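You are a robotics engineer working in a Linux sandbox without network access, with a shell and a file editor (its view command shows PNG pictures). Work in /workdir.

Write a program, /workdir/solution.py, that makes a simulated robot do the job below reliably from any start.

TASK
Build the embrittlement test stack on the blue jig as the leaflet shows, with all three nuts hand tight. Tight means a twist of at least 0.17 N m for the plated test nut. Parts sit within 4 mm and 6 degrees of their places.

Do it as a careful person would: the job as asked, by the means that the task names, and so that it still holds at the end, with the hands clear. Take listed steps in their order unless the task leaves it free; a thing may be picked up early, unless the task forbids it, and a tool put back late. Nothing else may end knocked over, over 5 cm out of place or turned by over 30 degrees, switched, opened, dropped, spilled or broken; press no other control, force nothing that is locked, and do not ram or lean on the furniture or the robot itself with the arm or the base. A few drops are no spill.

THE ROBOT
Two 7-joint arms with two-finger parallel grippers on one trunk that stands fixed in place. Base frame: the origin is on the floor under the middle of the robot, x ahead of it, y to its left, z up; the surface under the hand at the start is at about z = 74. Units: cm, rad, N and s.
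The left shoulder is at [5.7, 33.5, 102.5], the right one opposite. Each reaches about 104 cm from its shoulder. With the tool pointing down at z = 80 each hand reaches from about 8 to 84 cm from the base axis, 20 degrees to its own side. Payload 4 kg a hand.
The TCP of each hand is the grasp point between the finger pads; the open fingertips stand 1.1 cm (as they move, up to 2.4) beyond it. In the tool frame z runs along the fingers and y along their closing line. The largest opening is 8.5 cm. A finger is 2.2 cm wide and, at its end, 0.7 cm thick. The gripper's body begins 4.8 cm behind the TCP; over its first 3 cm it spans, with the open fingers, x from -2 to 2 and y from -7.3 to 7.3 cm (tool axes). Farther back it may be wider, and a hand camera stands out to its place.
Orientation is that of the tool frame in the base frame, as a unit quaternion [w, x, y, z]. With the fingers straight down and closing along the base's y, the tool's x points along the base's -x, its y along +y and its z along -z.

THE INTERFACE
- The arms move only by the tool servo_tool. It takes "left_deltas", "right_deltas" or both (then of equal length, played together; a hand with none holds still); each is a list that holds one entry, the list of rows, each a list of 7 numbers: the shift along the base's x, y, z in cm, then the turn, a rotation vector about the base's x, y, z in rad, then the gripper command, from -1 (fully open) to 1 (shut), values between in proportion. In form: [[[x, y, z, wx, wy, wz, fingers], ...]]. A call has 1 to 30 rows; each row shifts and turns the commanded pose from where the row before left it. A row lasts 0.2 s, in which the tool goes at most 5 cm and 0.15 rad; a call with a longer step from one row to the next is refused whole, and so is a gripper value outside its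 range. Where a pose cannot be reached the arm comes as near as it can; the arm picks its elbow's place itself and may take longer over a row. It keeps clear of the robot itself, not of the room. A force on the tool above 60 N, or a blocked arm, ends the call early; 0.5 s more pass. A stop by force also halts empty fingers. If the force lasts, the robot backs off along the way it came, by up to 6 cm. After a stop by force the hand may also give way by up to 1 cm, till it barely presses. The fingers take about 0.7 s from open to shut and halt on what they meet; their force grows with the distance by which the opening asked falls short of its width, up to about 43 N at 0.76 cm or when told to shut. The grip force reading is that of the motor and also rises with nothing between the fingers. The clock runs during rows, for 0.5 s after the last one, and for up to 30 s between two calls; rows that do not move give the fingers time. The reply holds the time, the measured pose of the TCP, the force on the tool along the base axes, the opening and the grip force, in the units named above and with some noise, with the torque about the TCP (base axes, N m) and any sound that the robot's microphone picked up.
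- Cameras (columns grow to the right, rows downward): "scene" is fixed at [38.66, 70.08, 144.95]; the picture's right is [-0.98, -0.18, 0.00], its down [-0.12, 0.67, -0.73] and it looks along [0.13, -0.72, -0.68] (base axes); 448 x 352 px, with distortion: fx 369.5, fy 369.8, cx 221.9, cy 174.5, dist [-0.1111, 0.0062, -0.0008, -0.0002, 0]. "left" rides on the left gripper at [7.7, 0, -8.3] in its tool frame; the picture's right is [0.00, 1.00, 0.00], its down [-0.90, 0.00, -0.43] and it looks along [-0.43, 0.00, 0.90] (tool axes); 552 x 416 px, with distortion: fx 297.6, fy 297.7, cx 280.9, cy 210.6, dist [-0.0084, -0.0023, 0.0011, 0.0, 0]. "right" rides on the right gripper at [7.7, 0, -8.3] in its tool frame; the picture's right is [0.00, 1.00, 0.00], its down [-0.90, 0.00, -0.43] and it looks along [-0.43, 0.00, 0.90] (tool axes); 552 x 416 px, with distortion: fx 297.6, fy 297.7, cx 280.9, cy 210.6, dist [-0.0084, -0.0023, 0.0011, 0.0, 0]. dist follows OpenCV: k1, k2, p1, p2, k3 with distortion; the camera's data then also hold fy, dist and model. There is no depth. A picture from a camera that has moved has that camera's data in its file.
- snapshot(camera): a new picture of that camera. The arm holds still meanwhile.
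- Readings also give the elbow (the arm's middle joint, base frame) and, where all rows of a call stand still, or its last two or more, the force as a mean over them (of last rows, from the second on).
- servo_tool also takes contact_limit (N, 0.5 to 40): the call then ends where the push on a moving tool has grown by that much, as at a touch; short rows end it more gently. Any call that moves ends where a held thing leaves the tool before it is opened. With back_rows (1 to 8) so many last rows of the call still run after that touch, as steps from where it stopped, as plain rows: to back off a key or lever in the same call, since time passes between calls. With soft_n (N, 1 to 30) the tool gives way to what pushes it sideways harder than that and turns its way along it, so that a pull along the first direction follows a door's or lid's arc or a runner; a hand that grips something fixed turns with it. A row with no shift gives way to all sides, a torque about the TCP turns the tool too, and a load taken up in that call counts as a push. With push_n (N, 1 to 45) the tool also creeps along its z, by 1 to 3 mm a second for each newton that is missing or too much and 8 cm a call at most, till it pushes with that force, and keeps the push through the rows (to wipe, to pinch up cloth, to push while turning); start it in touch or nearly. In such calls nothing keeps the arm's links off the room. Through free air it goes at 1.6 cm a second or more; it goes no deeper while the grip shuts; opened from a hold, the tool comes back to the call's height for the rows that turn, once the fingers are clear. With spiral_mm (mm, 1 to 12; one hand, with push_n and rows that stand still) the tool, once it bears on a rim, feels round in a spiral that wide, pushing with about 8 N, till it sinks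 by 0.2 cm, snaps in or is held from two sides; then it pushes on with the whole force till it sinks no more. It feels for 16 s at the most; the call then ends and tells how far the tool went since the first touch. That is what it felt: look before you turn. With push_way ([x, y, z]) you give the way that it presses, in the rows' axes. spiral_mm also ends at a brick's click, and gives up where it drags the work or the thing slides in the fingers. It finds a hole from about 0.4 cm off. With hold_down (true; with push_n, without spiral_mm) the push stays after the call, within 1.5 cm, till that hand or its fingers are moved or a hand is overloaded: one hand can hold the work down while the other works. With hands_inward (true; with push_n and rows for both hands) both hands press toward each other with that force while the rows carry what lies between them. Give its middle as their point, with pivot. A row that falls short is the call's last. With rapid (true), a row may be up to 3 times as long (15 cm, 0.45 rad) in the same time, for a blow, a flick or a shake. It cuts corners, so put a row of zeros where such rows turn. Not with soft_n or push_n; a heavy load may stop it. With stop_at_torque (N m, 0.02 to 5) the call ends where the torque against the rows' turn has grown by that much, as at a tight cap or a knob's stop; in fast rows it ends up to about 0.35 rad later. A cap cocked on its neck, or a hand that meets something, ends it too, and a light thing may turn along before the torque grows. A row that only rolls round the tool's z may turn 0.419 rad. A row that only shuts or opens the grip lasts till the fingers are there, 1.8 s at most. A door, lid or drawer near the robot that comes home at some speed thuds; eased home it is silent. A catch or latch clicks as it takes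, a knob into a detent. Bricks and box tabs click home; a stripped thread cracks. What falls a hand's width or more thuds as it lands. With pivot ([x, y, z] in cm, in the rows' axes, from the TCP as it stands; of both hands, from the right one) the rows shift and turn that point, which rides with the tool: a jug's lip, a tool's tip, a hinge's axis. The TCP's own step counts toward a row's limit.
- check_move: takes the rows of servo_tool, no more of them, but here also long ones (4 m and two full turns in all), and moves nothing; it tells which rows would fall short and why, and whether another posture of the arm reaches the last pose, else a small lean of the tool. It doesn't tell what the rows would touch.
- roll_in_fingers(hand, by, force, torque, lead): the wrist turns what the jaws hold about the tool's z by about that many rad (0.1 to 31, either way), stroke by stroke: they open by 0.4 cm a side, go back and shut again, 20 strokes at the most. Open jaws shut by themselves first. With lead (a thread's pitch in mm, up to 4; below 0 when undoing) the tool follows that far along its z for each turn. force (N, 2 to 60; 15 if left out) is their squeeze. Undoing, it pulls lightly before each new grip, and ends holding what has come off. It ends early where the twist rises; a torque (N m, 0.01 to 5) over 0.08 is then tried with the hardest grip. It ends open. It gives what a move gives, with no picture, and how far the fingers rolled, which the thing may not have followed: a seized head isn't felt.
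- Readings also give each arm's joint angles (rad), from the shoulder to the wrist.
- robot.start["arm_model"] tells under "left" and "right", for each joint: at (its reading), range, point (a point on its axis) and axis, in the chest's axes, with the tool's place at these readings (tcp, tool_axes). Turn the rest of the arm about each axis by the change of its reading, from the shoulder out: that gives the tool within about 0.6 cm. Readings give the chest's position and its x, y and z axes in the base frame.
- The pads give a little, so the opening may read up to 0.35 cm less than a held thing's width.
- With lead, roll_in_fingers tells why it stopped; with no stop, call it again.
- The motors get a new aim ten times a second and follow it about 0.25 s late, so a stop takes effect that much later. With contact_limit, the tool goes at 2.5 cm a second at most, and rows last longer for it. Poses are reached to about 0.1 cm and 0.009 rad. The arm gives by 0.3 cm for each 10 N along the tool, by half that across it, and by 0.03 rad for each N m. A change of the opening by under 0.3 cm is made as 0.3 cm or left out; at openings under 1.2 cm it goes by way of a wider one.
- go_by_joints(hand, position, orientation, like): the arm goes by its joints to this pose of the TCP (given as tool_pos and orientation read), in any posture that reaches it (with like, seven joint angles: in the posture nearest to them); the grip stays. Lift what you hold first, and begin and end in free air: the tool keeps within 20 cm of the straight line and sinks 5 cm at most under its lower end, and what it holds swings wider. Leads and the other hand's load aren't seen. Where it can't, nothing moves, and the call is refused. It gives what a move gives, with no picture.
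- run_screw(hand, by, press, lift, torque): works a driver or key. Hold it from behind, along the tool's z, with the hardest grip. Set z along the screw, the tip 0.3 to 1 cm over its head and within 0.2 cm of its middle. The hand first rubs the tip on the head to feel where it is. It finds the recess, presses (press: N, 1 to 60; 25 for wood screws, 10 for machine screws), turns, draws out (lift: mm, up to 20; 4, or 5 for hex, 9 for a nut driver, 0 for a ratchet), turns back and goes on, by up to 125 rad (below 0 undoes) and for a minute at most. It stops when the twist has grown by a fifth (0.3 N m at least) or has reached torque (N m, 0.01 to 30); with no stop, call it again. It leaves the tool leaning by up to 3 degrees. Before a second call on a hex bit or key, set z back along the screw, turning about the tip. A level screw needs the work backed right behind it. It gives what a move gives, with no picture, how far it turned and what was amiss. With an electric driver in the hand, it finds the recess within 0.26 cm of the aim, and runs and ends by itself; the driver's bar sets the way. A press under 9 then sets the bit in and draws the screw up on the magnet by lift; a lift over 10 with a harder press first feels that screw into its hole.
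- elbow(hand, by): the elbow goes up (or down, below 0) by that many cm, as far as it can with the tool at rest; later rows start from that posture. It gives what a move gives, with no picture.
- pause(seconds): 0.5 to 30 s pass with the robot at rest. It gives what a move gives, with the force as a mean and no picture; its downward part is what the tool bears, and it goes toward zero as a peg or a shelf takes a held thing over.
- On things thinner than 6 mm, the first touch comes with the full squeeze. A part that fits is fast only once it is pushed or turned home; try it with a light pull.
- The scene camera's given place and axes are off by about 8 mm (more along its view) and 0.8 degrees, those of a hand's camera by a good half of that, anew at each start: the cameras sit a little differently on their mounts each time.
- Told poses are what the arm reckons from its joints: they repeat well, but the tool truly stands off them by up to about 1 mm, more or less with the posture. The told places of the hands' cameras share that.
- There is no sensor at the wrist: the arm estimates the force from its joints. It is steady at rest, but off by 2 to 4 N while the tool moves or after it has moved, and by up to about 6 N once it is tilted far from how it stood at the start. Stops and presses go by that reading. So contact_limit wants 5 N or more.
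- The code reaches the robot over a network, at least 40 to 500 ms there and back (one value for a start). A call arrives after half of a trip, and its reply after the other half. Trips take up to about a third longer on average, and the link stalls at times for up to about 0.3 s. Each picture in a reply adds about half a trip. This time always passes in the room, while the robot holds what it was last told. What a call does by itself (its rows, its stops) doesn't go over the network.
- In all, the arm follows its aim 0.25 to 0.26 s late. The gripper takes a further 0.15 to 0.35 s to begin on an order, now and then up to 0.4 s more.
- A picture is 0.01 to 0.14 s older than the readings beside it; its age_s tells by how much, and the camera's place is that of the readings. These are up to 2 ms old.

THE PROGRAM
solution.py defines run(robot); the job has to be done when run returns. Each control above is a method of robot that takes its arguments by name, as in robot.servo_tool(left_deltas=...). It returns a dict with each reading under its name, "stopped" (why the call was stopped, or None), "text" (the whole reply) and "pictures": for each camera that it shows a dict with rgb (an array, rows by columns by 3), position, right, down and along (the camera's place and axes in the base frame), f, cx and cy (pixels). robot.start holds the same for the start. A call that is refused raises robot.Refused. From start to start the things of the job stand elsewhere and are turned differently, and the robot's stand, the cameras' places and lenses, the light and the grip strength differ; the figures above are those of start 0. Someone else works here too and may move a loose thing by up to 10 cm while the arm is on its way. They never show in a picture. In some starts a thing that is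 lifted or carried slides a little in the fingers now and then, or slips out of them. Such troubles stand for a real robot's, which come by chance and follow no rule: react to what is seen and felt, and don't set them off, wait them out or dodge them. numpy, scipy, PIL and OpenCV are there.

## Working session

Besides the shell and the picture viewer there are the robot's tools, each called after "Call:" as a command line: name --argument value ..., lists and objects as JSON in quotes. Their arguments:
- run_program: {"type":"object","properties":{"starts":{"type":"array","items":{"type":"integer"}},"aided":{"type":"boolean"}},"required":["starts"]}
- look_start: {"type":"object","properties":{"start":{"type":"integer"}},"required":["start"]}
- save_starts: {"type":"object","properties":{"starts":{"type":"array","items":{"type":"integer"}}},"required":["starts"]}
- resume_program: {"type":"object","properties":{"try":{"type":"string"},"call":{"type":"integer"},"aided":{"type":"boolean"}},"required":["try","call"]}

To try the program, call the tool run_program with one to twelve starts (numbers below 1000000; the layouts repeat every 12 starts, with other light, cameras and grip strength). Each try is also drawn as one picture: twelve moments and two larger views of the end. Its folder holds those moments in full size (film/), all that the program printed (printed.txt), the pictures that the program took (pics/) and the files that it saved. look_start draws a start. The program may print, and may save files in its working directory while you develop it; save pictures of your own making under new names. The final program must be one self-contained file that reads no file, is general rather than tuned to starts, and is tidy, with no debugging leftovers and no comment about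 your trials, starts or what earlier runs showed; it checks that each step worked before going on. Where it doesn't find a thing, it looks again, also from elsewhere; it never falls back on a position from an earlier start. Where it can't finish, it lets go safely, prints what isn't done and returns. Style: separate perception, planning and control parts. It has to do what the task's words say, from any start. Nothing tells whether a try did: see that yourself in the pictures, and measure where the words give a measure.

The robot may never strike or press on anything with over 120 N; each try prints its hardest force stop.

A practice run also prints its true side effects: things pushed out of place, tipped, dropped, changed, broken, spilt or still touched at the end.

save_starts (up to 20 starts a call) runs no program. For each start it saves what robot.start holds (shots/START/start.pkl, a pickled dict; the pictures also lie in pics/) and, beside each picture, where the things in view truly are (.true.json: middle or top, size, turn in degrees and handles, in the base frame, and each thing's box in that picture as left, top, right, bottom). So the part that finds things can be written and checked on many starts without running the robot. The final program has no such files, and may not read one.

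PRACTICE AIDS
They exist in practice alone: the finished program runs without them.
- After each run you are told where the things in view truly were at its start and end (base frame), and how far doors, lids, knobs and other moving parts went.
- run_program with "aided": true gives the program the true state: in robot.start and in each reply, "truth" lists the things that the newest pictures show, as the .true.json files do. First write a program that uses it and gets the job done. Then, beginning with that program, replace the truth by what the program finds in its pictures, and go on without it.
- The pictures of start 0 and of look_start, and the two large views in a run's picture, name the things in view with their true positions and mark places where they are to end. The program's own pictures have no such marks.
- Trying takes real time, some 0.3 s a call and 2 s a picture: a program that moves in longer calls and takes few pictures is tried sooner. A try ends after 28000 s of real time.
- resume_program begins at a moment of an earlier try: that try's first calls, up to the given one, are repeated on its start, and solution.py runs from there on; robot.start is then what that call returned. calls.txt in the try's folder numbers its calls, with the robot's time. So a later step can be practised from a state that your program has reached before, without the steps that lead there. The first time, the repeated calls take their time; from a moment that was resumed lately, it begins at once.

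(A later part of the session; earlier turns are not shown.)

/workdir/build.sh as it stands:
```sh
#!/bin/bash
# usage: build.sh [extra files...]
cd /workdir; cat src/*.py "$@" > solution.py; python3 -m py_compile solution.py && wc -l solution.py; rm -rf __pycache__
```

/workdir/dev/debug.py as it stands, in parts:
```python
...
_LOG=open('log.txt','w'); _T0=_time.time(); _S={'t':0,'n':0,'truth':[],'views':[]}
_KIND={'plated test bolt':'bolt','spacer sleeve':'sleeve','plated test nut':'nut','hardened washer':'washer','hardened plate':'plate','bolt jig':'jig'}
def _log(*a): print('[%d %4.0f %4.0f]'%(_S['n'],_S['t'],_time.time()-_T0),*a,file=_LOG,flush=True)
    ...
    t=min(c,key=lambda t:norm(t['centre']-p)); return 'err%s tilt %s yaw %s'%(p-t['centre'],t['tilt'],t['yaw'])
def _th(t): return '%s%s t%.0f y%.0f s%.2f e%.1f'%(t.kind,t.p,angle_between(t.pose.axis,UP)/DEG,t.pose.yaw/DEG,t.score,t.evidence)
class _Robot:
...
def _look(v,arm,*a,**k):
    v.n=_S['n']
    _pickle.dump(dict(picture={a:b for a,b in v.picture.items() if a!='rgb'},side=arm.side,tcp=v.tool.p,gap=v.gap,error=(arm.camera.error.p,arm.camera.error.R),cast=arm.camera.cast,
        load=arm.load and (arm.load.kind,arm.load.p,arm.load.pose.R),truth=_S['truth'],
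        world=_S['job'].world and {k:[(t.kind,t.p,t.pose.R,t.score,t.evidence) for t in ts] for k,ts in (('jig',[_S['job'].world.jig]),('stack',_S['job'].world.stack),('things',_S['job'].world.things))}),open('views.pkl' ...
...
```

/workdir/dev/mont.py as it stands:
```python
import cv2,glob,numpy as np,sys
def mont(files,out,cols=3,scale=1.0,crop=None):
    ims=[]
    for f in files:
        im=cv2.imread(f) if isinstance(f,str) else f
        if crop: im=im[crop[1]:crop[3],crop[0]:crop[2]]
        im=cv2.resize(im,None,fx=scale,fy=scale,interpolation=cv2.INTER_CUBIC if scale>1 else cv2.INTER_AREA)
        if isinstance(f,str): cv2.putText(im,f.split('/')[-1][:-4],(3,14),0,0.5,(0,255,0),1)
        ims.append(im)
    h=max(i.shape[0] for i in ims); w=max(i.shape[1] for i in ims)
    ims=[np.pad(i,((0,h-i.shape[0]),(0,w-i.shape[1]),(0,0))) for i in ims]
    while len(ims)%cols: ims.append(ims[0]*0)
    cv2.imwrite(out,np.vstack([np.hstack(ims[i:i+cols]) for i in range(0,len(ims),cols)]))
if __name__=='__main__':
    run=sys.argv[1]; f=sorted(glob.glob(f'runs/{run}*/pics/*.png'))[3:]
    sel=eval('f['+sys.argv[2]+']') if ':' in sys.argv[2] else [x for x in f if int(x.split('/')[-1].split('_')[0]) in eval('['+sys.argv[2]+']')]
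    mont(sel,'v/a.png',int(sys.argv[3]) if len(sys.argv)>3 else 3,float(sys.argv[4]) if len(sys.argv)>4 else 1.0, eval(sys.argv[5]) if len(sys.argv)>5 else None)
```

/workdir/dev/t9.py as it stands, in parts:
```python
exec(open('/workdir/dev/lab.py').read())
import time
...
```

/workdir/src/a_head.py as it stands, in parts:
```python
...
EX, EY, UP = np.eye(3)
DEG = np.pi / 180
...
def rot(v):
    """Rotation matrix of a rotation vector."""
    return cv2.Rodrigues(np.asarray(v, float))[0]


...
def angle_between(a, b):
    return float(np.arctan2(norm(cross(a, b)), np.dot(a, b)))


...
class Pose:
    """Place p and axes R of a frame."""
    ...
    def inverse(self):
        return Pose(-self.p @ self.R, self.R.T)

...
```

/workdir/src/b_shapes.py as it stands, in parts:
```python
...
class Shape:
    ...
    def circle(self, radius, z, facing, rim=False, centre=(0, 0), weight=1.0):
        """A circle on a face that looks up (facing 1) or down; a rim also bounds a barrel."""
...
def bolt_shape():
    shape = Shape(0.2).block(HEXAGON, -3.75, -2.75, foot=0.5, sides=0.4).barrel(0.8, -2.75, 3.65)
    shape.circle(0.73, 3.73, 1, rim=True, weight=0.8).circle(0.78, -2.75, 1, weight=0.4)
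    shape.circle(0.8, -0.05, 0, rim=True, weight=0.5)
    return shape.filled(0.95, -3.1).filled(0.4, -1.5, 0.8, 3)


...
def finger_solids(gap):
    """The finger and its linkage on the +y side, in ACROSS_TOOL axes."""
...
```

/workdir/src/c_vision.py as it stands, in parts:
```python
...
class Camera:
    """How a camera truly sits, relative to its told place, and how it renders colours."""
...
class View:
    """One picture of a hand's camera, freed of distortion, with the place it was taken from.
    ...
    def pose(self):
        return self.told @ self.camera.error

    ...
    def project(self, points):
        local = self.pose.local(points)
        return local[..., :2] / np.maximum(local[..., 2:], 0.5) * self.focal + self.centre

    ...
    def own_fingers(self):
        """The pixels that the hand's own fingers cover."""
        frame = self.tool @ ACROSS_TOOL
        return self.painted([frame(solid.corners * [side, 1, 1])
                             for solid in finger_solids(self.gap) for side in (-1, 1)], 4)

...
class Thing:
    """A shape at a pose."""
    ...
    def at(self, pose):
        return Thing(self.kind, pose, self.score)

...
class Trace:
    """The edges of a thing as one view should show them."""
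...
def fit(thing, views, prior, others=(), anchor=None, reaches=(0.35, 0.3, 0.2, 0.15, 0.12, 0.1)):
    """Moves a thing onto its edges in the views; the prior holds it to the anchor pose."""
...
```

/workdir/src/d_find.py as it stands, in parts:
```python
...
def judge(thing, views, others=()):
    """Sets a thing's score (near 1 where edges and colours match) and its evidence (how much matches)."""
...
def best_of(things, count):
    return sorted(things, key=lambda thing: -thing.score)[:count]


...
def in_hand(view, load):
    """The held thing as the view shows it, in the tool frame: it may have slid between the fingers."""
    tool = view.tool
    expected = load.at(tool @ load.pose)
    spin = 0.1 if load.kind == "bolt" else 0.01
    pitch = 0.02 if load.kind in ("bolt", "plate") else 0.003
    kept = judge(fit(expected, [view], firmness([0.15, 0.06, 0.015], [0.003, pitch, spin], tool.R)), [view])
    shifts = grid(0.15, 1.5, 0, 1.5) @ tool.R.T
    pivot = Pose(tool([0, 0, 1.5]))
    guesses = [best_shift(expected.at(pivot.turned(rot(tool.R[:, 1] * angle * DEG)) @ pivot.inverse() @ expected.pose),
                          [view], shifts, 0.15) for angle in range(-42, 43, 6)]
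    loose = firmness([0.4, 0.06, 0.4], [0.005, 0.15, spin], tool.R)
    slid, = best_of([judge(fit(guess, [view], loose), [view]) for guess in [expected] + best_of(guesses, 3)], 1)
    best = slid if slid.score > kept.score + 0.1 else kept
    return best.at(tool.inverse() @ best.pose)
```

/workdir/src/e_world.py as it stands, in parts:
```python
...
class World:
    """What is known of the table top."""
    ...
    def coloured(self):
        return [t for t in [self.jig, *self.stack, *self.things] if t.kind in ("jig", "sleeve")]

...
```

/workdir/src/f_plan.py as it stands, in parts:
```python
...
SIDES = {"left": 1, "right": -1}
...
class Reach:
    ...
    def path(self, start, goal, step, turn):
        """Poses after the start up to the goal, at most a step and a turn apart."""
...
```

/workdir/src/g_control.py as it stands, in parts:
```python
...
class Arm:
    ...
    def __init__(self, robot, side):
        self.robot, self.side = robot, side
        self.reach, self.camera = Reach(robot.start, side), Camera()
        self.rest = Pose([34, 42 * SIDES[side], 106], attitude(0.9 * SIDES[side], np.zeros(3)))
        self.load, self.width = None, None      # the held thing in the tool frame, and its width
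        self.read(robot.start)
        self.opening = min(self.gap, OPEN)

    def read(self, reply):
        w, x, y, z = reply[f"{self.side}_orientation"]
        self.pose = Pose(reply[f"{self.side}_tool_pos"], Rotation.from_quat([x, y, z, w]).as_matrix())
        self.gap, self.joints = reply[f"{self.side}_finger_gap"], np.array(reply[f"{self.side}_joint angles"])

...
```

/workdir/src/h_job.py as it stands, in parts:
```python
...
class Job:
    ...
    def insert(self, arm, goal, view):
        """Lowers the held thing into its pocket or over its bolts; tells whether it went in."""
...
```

```bash
cd /workdir; cat runs/011_start4/log.txt | cut -c1-330
```

```text
[1    2    1]     go_by_joints (None, [-0.66, -0.023, -0.328, 1.836, -0.012, 1.321, 2.569]) [33.96, 42.01, 105.97] gap 8.53 F [-0.1, -0.4, 0.0]  
[2    4    3]     go_by_joints (None, [-0.653, -0.021, -0.326, 1.833, -0.009, 1.326, 2.574]) [33.99, -42.01, 106.03] gap 8.53 F [0.0, -0.7, 1.4]  
[4    7    6] find_jig jig[59.34 -5.12 76.42] t0 y-90 s1.27 e0.0 err[-0.16 -0.12  0.12] tilt 0 yaw -90.0
[15   29   25] calibrate 5 jig[59.41 -5.06 76.18] t0 y-90 s1.27 e0.0 err[-0.09 -0.06 -0.12] tilt 0 yaw -90.0 cam [ 0.07 -0.01  0.15] [0.06 0.06 0.06] cast -0.01
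[17   35   30]     servo_tool {'contact_limit': 7.0} [59.42, -2.32, 80.0] gap 0.0 F [-0.7, -0.4, 0.8] stopped in row 7 (left hand): TOUCH 
[17   35   30] calibrate 5 jig[59.4  -5.06 76.29] t0 y-90 s1.27 e0.0 err[-0.1  -0.06 -0.01] tilt 0 yaw -90.0 cam [0.06 0.02 0.06] [0.05 0.08 0.06] cast -0.01
[28   51   44] sweep left (33, (30, 90, 30, 60, 120)) [20, 22, 24, 26, 28]
[40   76   65] calibrate 5 jig[59.5  -5.02 76.23] t0 y-90 s1.27 e0.0 err[ 0.   -0.02 -0.07] tilt 0 yaw -90.0 cam [-0.03 -0.   -0.01] [ 0.32 -0.03 -0.12] cast 0.05
[42   82   70]     servo_tool {'contact_limit': 7.0} [59.53, -2.26, 80.01] gap 0.0 F [-0.4, 0.9, 1.5] stopped in row 7 (right hand): TOUCH 
[42   82   70] calibrate 5 jig[59.5  -5.02 76.3 ] t0 y-90 s1.27 e0.0 err[ 0.   -0.02 -0.  ] tilt 0 yaw -90.0 cam [-0.03  0.02 -0.07] [ 0.32 -0.03 -0.12] cast 0.05
[53   98   85] sweep right (33, (30, 90, 30, 60, 120)) [45, 47, 49, 51, 53]
[53   98  125]   found bolt[70.32 23.5  78.74] t0 y16 s1.07 e9.8
[53   98  125]   found bolt[75.61 -2.03 78.73] t0 y36 s1.07 e11.0
[53   98  125]   found bolt[65.12 25.1  78.74] t0 y1 s1.09 e9.2
[53   98  125]   found bolt[79.78  0.23 75.03] t102 y81 s0.75 e2.6
[53   98  125]   found nut[ 77.19 -28.59  75.74] t0 y35 s0.94 e7.5
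[53   98  125]   found nut[ 67.3  -42.12  74.75] t0 y38 s1.08 e9.1
[53   98  125]   found nut[ 67.88 -33.09  75.74] t0 y3 s1.04 e8.2
[53   98  125]   found plate[ 69.52 -15.1   76.28] t0 y90 s0.97 e18.1
[53   98  125]   found plate[69.47  5.03 76.27] t0 y90 s0.82 e16.0
[53   98  125]   found ring[57.92 16.9  75.54] t0 y0 s0.98 e9.8
[53   98  125]   found ring[57.9  10.43 75.54] t0 y0 s1.01 e11.5
[53   98  125]   found ring[57.94 23.37 75.54] t0 y-0 s1.16 e9.2
[53   98  125]   found sleeve[63.43  8.33 76.26] t0 y-0 s0.97 e9.8
[53   98  125]   found sleeve[76.2  18.99 76.24] t0 y0 s0.97 e9.9
[53   98  125]   found sleeve[77.01  7.2  76.25] t0 y0 s0.93 e9.5
[53   98  125]   found washer[ 58.   -33.49  76.  ] t0 y-0 s1.10 e9.9
[53   98  125]   found washer[ 57.97 -27.07  76.  ] t0 y0 s1.03 e8.8
[53   98  125]   found washer[ 57.94 -20.57  76.  ] t0 y0 s1.03 e9.1
[53   98  125] hull 11806
[58  138  153] examine [65.12 25.1  78.74] () [56, 58] ['bolt[65.14 25.09 78.74] t0 y1 s1.06 e9.3 err[-0.06 -0.11  0.04] tilt 0 yaw 121.0']
[59  138  154] grasp left bolt[65.14 25.09 78.74] t0 y1 s1.06 e9.3 tcp [65.14 25.09 82.52] lean 0 spin 54 open 3.4 w 1.6 slack 12.7 seat
[63  147  160]     servo_tool {'contact_limit': 8.0} [65.2, 25.12, 82.52] gap 3.38 F [0.0, -0.8, -0.5]  
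[65  150  165] picked gap 1.55 load [0.08 0.   3.81] err[-0.04 -0.05 -0.  ] tilt 0 yaw 121.0
[68  154  169] in_hand 68 d [-0.05  0.02 -0.  ] rot [-0.02  0.23 -0.23] s1.17 err[-0.11 -0.02  0.03] tilt 0 yaw 90.0
[68  154  169] present seat [59.46  0.46 80.49] lean 0
[68  154  169] shift [-0.04 -0.04  0.  ] err[-0.09 -0.08 -0.01] tilt 0 yaw -90.0
[70  158  175]     servo_tool {'contact_limit': 8.0} [59.46, 0.43, 84.35] gap 1.55 F [-1.1, 1.5, 4.9]  
[70  158  175] insert True off [-0.03 -0.02  0.05] err[-0.04 -0.04 -0.11] tilt 0 yaw 90.0
[74  164  181] seated [74] True d [-0.01  0.01 -0.2 ] tilt 0.2 s1.03
[74  164  181] confirm True err[-0.04 -0.04 -0.01] tilt 0 yaw 90.0
[78  170  188] examine [70.32 23.5  78.74] () [76, 78] ['bolt[70.33 23.5  78.74] t0 y16 s1.01 e8.7 err[-0.07 -0.1   0.04] tilt 0 yaw 76.0']
[79  170  189] grasp left bolt[70.33 23.5  78.74] t0 y16 s1.01 e8.7 tcp [70.25 23.42 82.51] lean 5 spin 57 open 3.4 w 1.6 slack 9.0 seat
[83  180  195]     servo_tool {'contact_limit': 8.0} [70.16, 23.35, 82.47] gap 3.46 F [-0.3, 2.6, -1.1]  
[85  183  199] picked gap 1.55 load [ 0.11 -0.    3.73] err[-0.1  -0.12 -0.  ] tilt 0 yaw 76.0
[88  187  204] in_hand 88 d [-0.07 -0.02 -0.  ] rot [ 0.02 -0.26  0.04] s1.15 err[-0.11 -0.04 -0.01] tilt 1 yaw 29.0
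[88  187  204] present seat [59.45 -5.04 80.49] lean 5
[88  187  204] shift [-0.05 -0.02  0.  ] err[-0.09 -0.06 -0.01] tilt 0 yaw -90.0
[90  191  209]     servo_tool {'contact_limit': 8.0} [59.12, -5.08, 84.27] gap 1.55 F [-2.2, 0.5, 6.1]  
[90  191  209] insert True off [-0.08 -0.04  0.06] err[-0.05 -0.04 -0.01] tilt 0 yaw 29.0
[94  197  215] seated [94] True d [-0.02  0.01 -0.18] tilt 0.4 s1.20
[94  197  215] confirm True err[-0.05 -0.04 -0.01] tilt 0 yaw 29.0
[98  203  223] examine [75.61 -2.03 78.73] () [96, 98] ['bolt[75.46 -2.08 78.73] t0 y38 s1.03 e8.8 err[-0.14 -0.08  0.03] tilt 0 yaw 157.0']
[100  209  228] grasp right bolt[75.46 -2.08 78.73] t0 y38 s1.03 e8.8 tcp [75.16 -2.21 82.47] lean 15 spin 182 open 3.4 w 1.6 slack 4.8 seat
[104  218  234]     servo_tool {'contact_limit': 8.0} [75.32, -2.12, 82.49] gap 3.38 F [-1.2, -1.5, 0.9]  
[106  221  238] picked gap 1.55 load [-0.67  0.    3.72] err[-0.02 -0.02  0.01] tilt 0 yaw 157.0
[109  226  245] in_hand 109 d [ 0.54 -0.01 -0.06] rot [ -0.19 -10.6   -1.37] s1.24 err[-0.31  0.39  0.17] tilt 0 yaw -91.0
[112  229  249] in_hand 112 d [ 0.01 -0.01 -0.  ] rot [-0.01 -0.    0.1 ] s1.27 err[-0.38  0.25  0.3 ] tilt 11 yaw -76.0
[112  229  249] present table [41.45 -8.03 77.74] lean 26
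[114  232  252]     servo_tool {'contact_limit': 7.0} [42.77, -8.69, 81.54] gap 1.55 F [-0.3, -2.0, 2.1] stopped in row 6 (right hand): TOUCH 
[116  235  255] set_down True
[120  241  261] examine [41.45 -8.03 77.74] () [118, 120] ['bolt[41.23 -7.91 77.74] t0 y45 s1.09 e9.8 err[ 0.03 -0.01  0.04] tilt 0 yaw -75.0']
[121  241  261] grasp right bolt[41.23 -7.91 77.74] t0 y45 s1.09 e9.8 tcp [41.23 -7.91 81.51] lean 0 spin 36 open 3.4 w 1.6 slack 28.8 seat
[125  250  268]     servo_tool {'contact_limit': 8.0} [41.34, -7.87, 81.53] gap 3.38 F [0.0, -0.4, 2.4]  
[127  254  270] picked gap 1.55 load [ 0.08 -0.    3.79] err[ 0.   -0.03 -0.05] tilt 0 yaw -75.0
[130  257  274] in_hand 130 d [-0.04  0.02 -0.  ] rot [-0.02 -0.04  0.67] s1.18 err[ 0.08 -0.03 -0.02] tilt 0 yaw -90.0
[130  257  274] present seat [ 59.45 -10.54  80.49] lean 0
[130  257  274] shift [0.05 0.03 0.  ] err[-0.   -0.01 -0.01] tilt 0 yaw -90.0
[132  261  279]     servo_tool {'contact_limit': 8.0} [59.56, -10.56, 84.31] gap 1.55 F [-0.3, -0.1, 2.5] stopped in row 7 (right hand): TOUCH 
[132  261  279] insert True off [0.08 0.02 0.03] err[-0.05 -0.04 -0.11] tilt 0 yaw -89.0
[136  267  284] seated [136] True d [-0.   -0.01  0.02] tilt 0.4 s1.18
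[136  267  284] confirm True err[-0.05 -0.04 -0.01] tilt 0 yaw -89.0
[136  267  284] recover
[138  271  286] end
```

View /workdir/runs/011_start4/film.png

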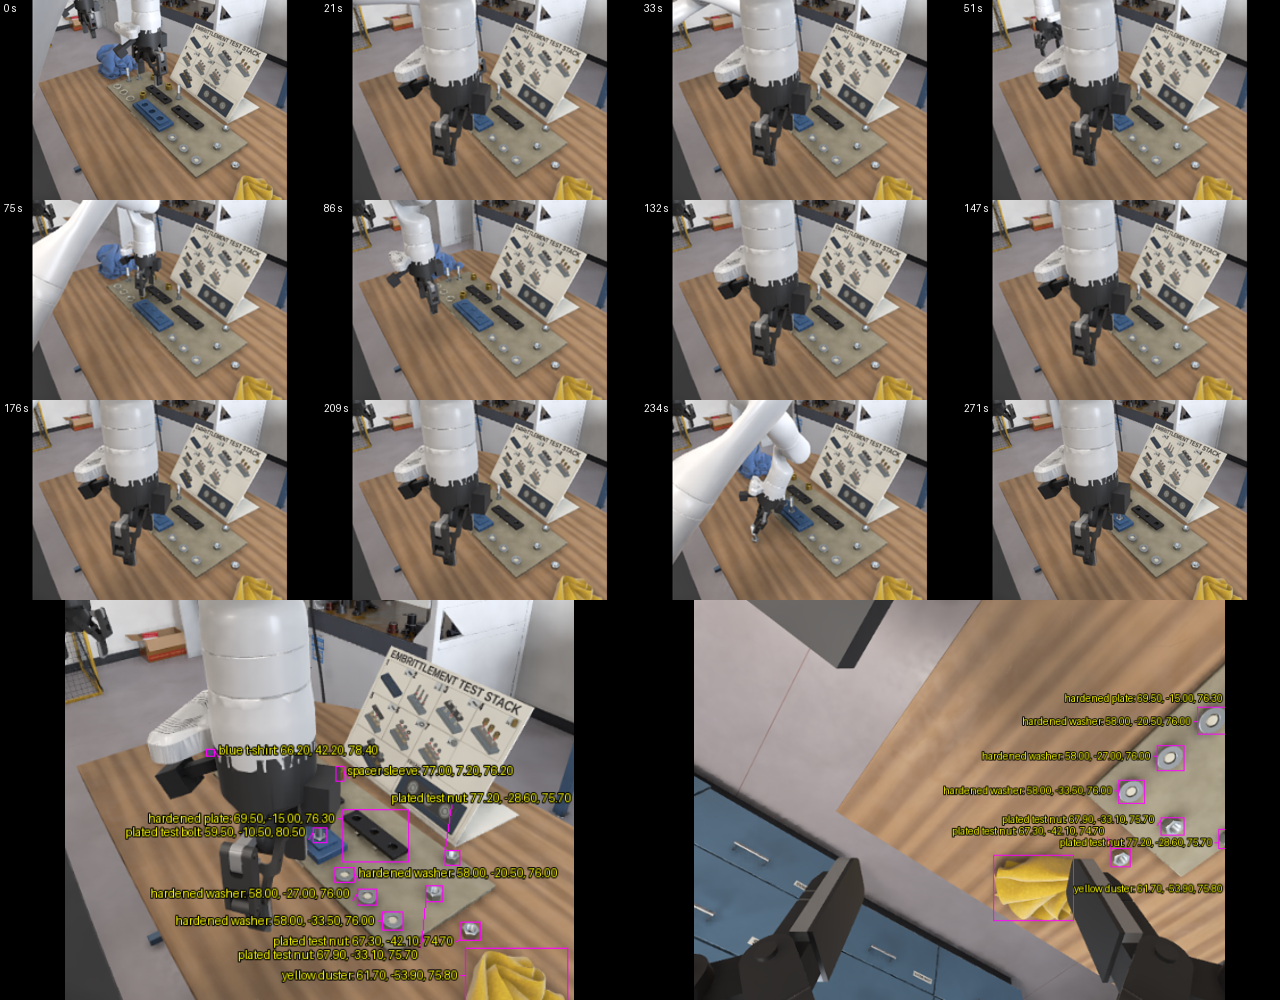

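```bash
cd /workdir; cat > dev/lab.py <<'EOF'
import pickle,sys,glob,os
import numpy as np, cv2
np.set_printoptions(precision=2,suppress=True,linewidth=200)
sys.path.insert(0,'/workdir/dev')
from mont import mont
for f in sorted(glob.glob('/workdir/src/*.py')): exec(compile(open(f).read(),f,'exec'))
KIND={'plated test bolt':'bolt','spacer sleeve':'sleeve','plated test nut':'nut','hardened washer':'washer','hardened plate':'plate','bolt jig':'jig'}
def _thing(r):
    t=Thing(r[0],Pose(r[1],r[2]),r[3]); t.evidence=r[4]; return t
class Run:
    def __init__(s,name):
        s.dir=glob.glob(f'/workdir/runs/{name}*')[0] if not os.path.isdir(f'/workdir/runs/{name}') else f'/workdir/runs/{name}'
        s.recs=[]; f=open(s.dir+'/views.pkl','rb')
        try:
            while 1: s.recs.append(pickle.load(f))
        except Exception: pass
        s.pics=sorted(glob.glob(s.dir+'/pics/*.png'),key=lambda p:int(os.path.basename(p).split('_')[0]))[3:]
        s.pics=s.pics[len(s.pics)-len(s.recs):] if len(s.pics)>len(s.recs) else s.pics
        s.ids=[r.get('n',int(os.path.basename(p).split('_')[0])) for r,p in zip(s.recs,s.pics)]
    def rec(s,n): return s.recs[s.ids.index(n)]
    def world(s,n):
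        w=s.rec(n)['world']; W=World(_thing(w['jig'][0])); W.stack=[_thing(r) for r in w['stack']]; W.things=[_thing(r) for r in w['things']]; return W
    def load(s,n):
        l=s.rec(n)['load']; return l and Thing(l[0],Pose(l[1],l[2]))
    def view(s,n,cam=None,W=None):
        r=s.rec(n); pic=dict(r['picture']); pic['rgb']=cv2.imread(s.pics[s.ids.index(n)])[...,::-1]
        if cam is None:
            last=[q for q in s.recs if q['side']==r['side']][-1]
            cam=Camera(); cam.error=Pose(*last['error']); cam.cast=last['cast']
        W=W or (r['world'] and s.world(n)); v=View(pic,cam,r['tcp'],r['gap'],W.coloured() if W else None)
        if r['load']: l=s.load(n); v.known.append(l.at(v.tool@l.pose))
        v.n=n; return v
    def truth(s,n):
        out=[]
        for t in s.rec(n)['truth']:
            if t['name'] in KIND:
                th=Thing(KIND[t['name']],Pose(t['centre'],rot(UP*t['yaw']*DEG))); th.tilt=t['tilt']; th.yawdeg=t['yaw']; out.append(th)
        return out
def th(t): return '%s%s t%.0f y%.0f s%.2f e%.1f'%(t.kind,t.p,angle_between(t.pose.axis,UP)/DEG,t.pose.yaw/DEG,t.score,t.evidence)
def draw(view,things,s=3,crop=None,others=(),at=None,dots=True):
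    im=cv2.resize(view.rgb[...,::-1],None,fx=s,fy=s,interpolation=cv2.INTER_CUBIC)
    for i,t in enumerate(things if dots else []):
        tr=Trace(view,t,[o for o in others if o is not t])
        for u in tr.uv: cv2.circle(im,tuple(int(round(x*16)) for x in (u+.5)*s-.5),14,[(0,0,255),(0,255,0),(255,0,255),(0,255,255)][i%4],-1,cv2.LINE_AA,4)
    if crop:
        c=np.clip((view.project(things[0].p if at is None else at)).astype(int),crop,view.size-crop)*s; w=crop*s
        im=im[c[1]-w:c[1]+w,c[0]-w:c[0]+w]
    return im
EOF
cat > dev/t11.py <<'EOF'
from lab import *
R=Run('011_start4'); print(R.ids[-14:],[os.path.basename(p) for p in R.pics[-3:]])
ims=[]
for n in (88,109,112):
    v=R.view(n); l=R.load(n); e=l.at(v.tool@l.pose); g=in_hand(v,l); g=g.at(v.tool@g.pose)
    print(n,th(judge(e,[v])),th(g))
    ims+=[draw(v,[e],3,70,dots=False),draw(v,[e,g],3,70)]
mont(ims[::2]+ims[1::2],'/workdir/v/a.png',3)
EOF
cd dev; python3 t11.py
```

```text
[98, 102, 110, 117, 119, 121, 126, 134, 137, 144, 146, 150, 157, 164] ['150_right.png', '157_right.png', '164_right.png']Traceback (most recent call last):
  File "/workdir/dev/t11.py", line 5, in <module>
    v=R.view(n); l=R.load(n); e=l.at(v.tool@l.pose); g=in_hand(v,l); g=g.at(v.tool@g.pose)
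  File "/workdir/dev/lab.py", line 26, in view
    r=s.rec(n); pic=dict(r['picture']); pic['rgb']=cv2.imread(s.pics[s.ids.index(n)])[...,::-1]
  File "/workdir/dev/lab.py", line 20, in rec
    def rec(s,n): return s.recs[s.ids.index(n)]
                                ~~~~~~~~~~~^^^
ValueError: 88 is not in list
```

View /workdir/v/a.png

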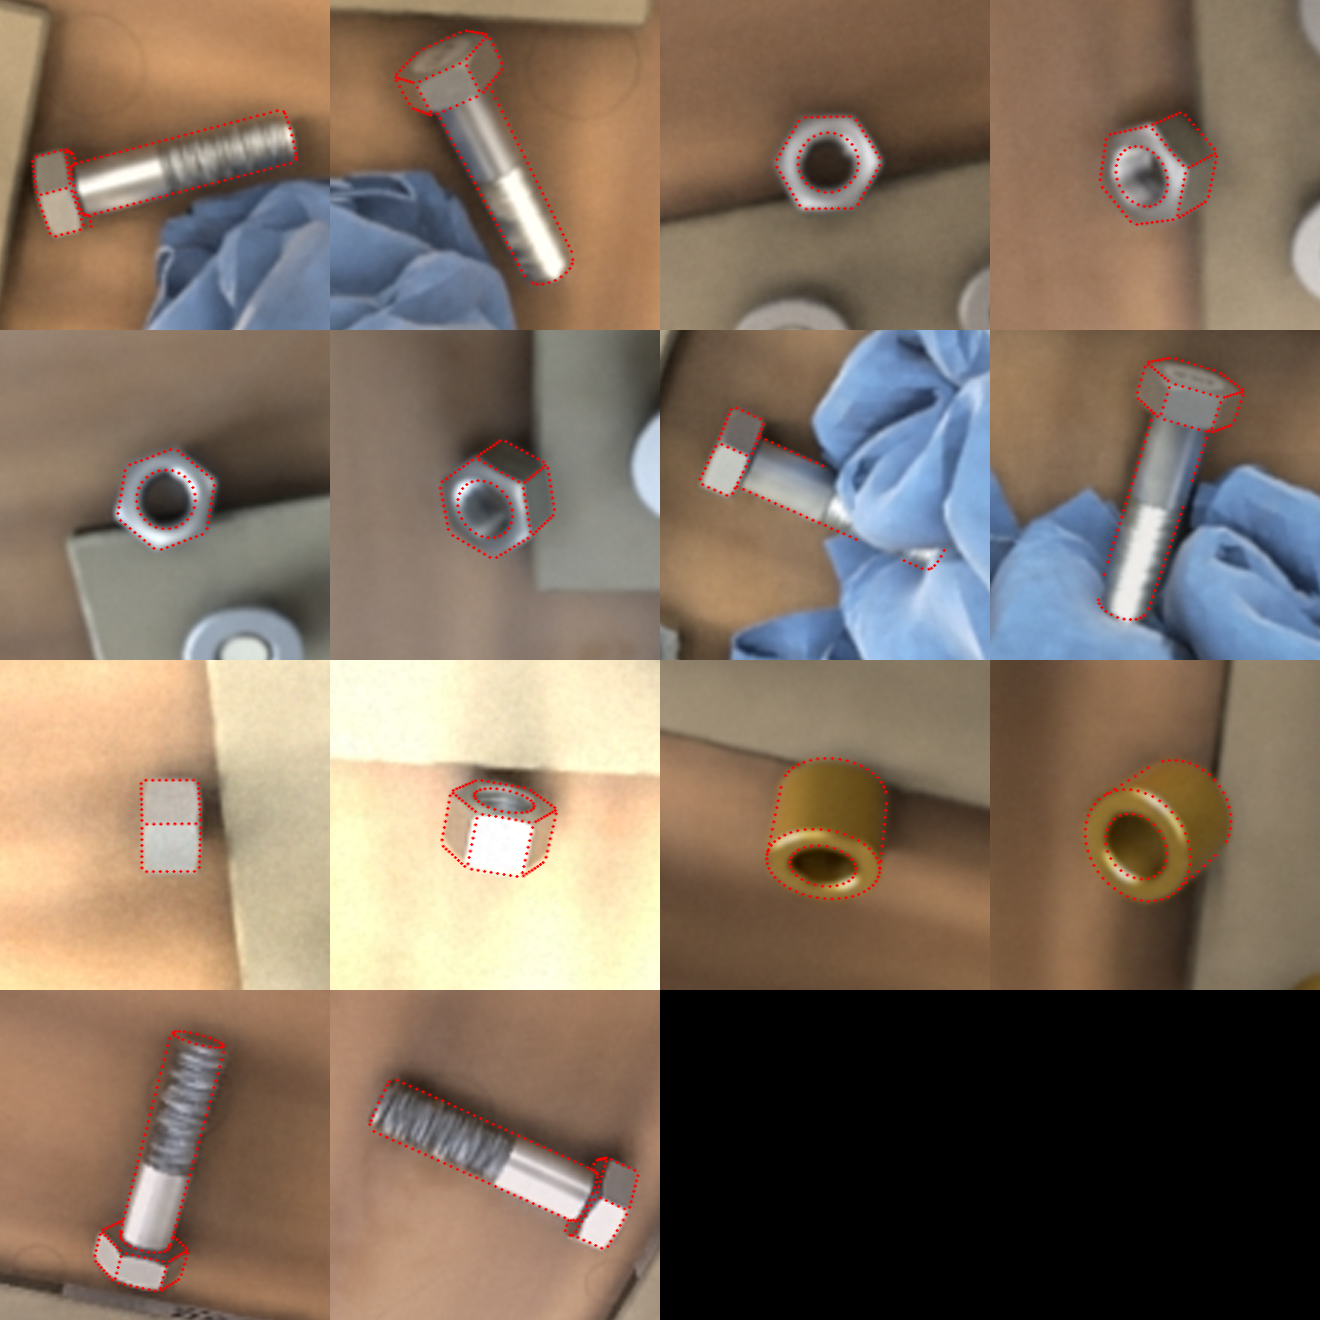

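```bash
cd /workdir; head -20 runs/011_start4/calls.txt | cut -c1-150; tail -3 runs/011_start4/calls.txt | cut -c1-150; ls runs/011_start4/pics | grep png | tr '\n' ' '; grep -n snapshot runs/011_start4/calls.txt | tail -12 | cut -c1-100
```

```text
1 1.8 s go_by_joints
2 4.0 s go_by_joints
3 6.7 s servo_tool
4 6.8 s snapshot
5 9.3 s servo_tool
6 9.4 s snapshot
7 13.0 s servo_tool
8 13.0 s snapshot
9 17.1 s servo_tool
10 17.1 s snapshot
11 21.1 s servo_tool
12 21.1 s snapshot
13 27.8 s servo_tool
14 29.3 s servo_tool
15 29.4 s snapshot
16 32.8 s servo_tool
17 34.8 s servo_tool
18 36.1 s servo_tool
19 39.3 s servo_tool
20 39.3 s snapshot
136 266.6 s snapshot
137 267.7 s servo_tool
138 270.9 s servo_tool
000_left.png 000_right.png 000_scene.png 005_left.png 007_left.png 010_left.png 012_left.png 015_left.png 019_left.png 026_left.png 028_left.png 031_left.png 033_left.png 036_left.png 040_right.png 042_right.png 045_right.png 047_right.png 051_right.png 058_right.png 060_right.png 063_right.png 065_right.png 068_right.png 072_left.png 074_left.png 078_left.png 086_left.png 093_left.png 096_left.png 098_left.png 102_left.png 110_left.png 117_left.png 119_left.png 121_left.png 126_right.png 134_right.png 137_right.png 144_right.png 146_right.png 150_right.png 157_right.png 164_right.png 88:88 186.7 s snapshot
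94:94 196.7 s snapshot
96:96 199.0 s snapshot
98:98 202.6 s snapshot
102:102 214.4 s snapshot
109:109 226.4 s snapshot
112:112 229.4 s snapshot
118:118 237.6 s snapshot
120:120 241.3 s snapshot
123:123 247.1 s snapshot
130:130 256.9 s snapshot
136:136 266.6 s snapshot
```

```bash
cd /workdir; python3 - <<'EOF'
s=open('dev/lab.py').read()
s=s.replace("s.ids=[r.get('n',int(os.path.basename(p).split('_')[0])) for r,p in zip(s.recs,s.pics)]",
"snaps=[int(l.split()[0]) for l in open(s.dir+'/calls.txt') if 'snapshot' in l] if os.path.exists(s.dir+'/calls.txt') else []\n        s.ids=[r['n'] if 'n' in r else snaps[i] for i,r in enumerate(s.recs)]")
open('dev/lab.py','w').write(s)
s=open('dev/debug.py').read()
s=s.replace("_pickle.dump(dict(picture","_pickle.dump(dict(n=v.n,picture")
open('dev/debug.py','w').write(s)
EOF
cd dev; python3 t11.py
```

```text
[78, 81, 88, 94, 96, 98, 102, 109, 112, 118, 120, 123, 130, 136] ['150_right.png', '157_right.png', '164_right.png']
88 bolt[59.43 -5.02 89.59] t0 y-30 s0.87 e4.9 bolt[59.49 -5.04 89.59] t0 y-30 s1.15 e0.0
109 bolt[ 59.45 -10.56  89.67] t0 y150 s0.97 e4.1 bolt[ 59.09 -10.21  89.87] t11 y151 s1.24 e0.0
112 bolt[41.42 -8.05 81.7 ] t0 y167 s1.26 e4.3 bolt[41.42 -8.05 81.7 ] t0 y166 s1.27 e0.0
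```

View /workdir/v/a.png

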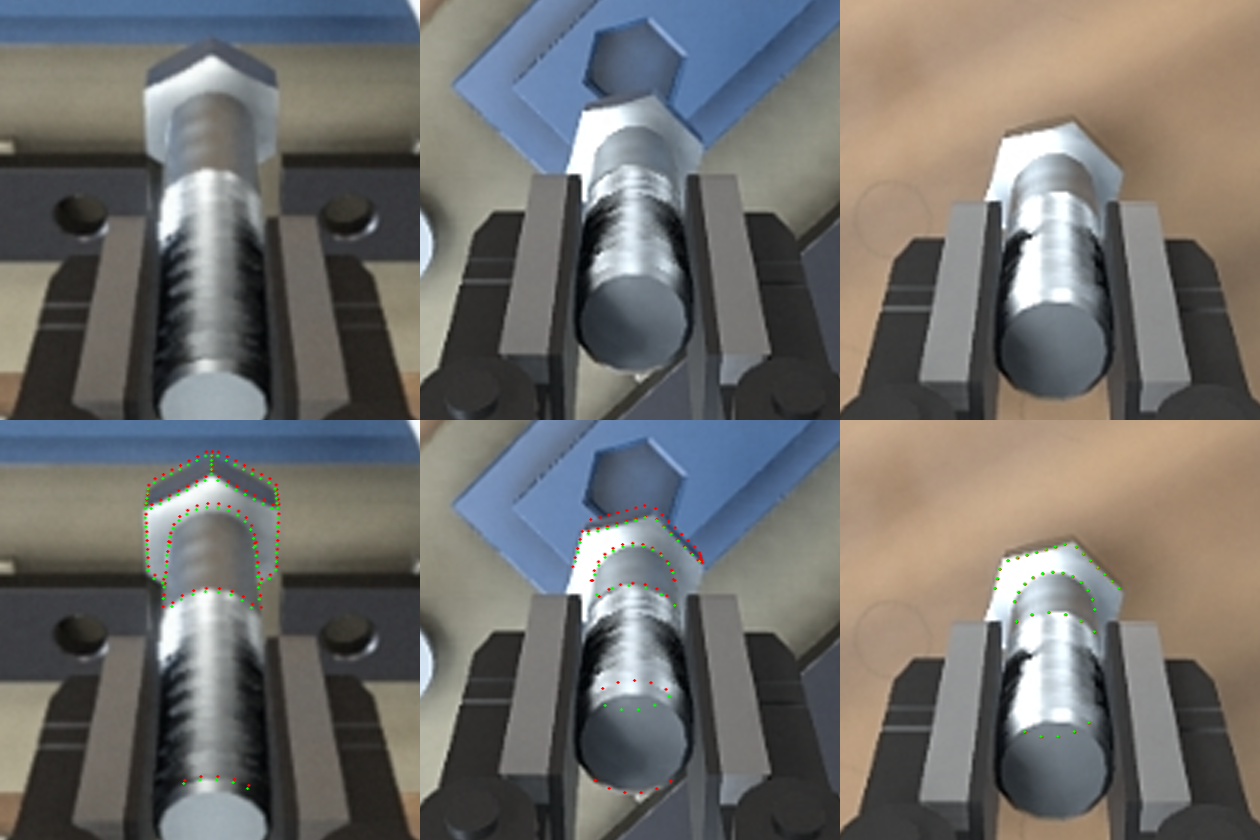

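```bash
cd /workdir; python3 - <<'EOF'
s=open('src/b_shapes.py').read()
s=s.replace("shape.circle(0.73, 3.73, 1, rim=True, weight=0.8)","shape.circle(0.69, 3.74, 1, rim=True, weight=0.8)")
open('src/b_shapes.py','w').write(s)
s=open('src/c_vision.py').read()
s=s.replace("for solid in finger_solids(self.gap) for side in (-1, 1)], 4)","for solid in finger_solids(self.gap) for side in (-1, 1)], 3)")
open('src/c_vision.py','w').write(s)
s=open('src/d_find.py').read()
s=s.replace("""    slid, = best_of([judge(fit(guess, [view], loose), [view]) for guess in [expected] + best_of(guesses, 3)], 1)
    best = slid if slid.score > kept.score + 0.1 else kept
    return best.at(tool.inverse() @ best.pose)""","""    slid = max((judge(fit(guess, [view], loose), [view]) for guess in [expected] + best_of(guesses, 3)),
               key=lambda thing: thing.evidence)
    best = slid if slid.score > kept.score + 0.1 and slid.evidence > 1.2 * kept.evidence else kept
    return best.at(tool.inverse() @ best.pose)""")
open('src/d_find.py','w').write(s)
s=open('src/g_control.py').read()
s=s.replace("Pose([34, 42 * SIDES[side], 106]","Pose([27, 44 * SIDES[side], 106]")
open('src/g_control.py','w').write(s)
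EOF
cd dev; python3 t11.py; cd ..; ./build.sh dev/debug.py dev/only5.py
```

```text
[78, 81, 88, 94, 96, 98, 102, 109, 112, 118, 120, 123, 130, 136] ['150_right.png', '157_right.png', '164_right.png']
88 bolt[59.43 -5.02 89.59] t0 y-30 s0.87 e5.1 bolt[59.52 -5.04 89.6 ] t0 y-30 s1.12 e0.0
109 bolt[ 59.45 -10.56  89.67] t0 y150 s0.97 e4.3 bolt[ 59.51 -10.6   89.65] t0 y150 s1.05 e0.0
112 bolt[41.42 -8.05 81.7 ] t0 y167 s1.10 e3.6 bolt[41.4  -8.04 81.71] t0 y166 s1.18 e0.0
1809 solution.py
```

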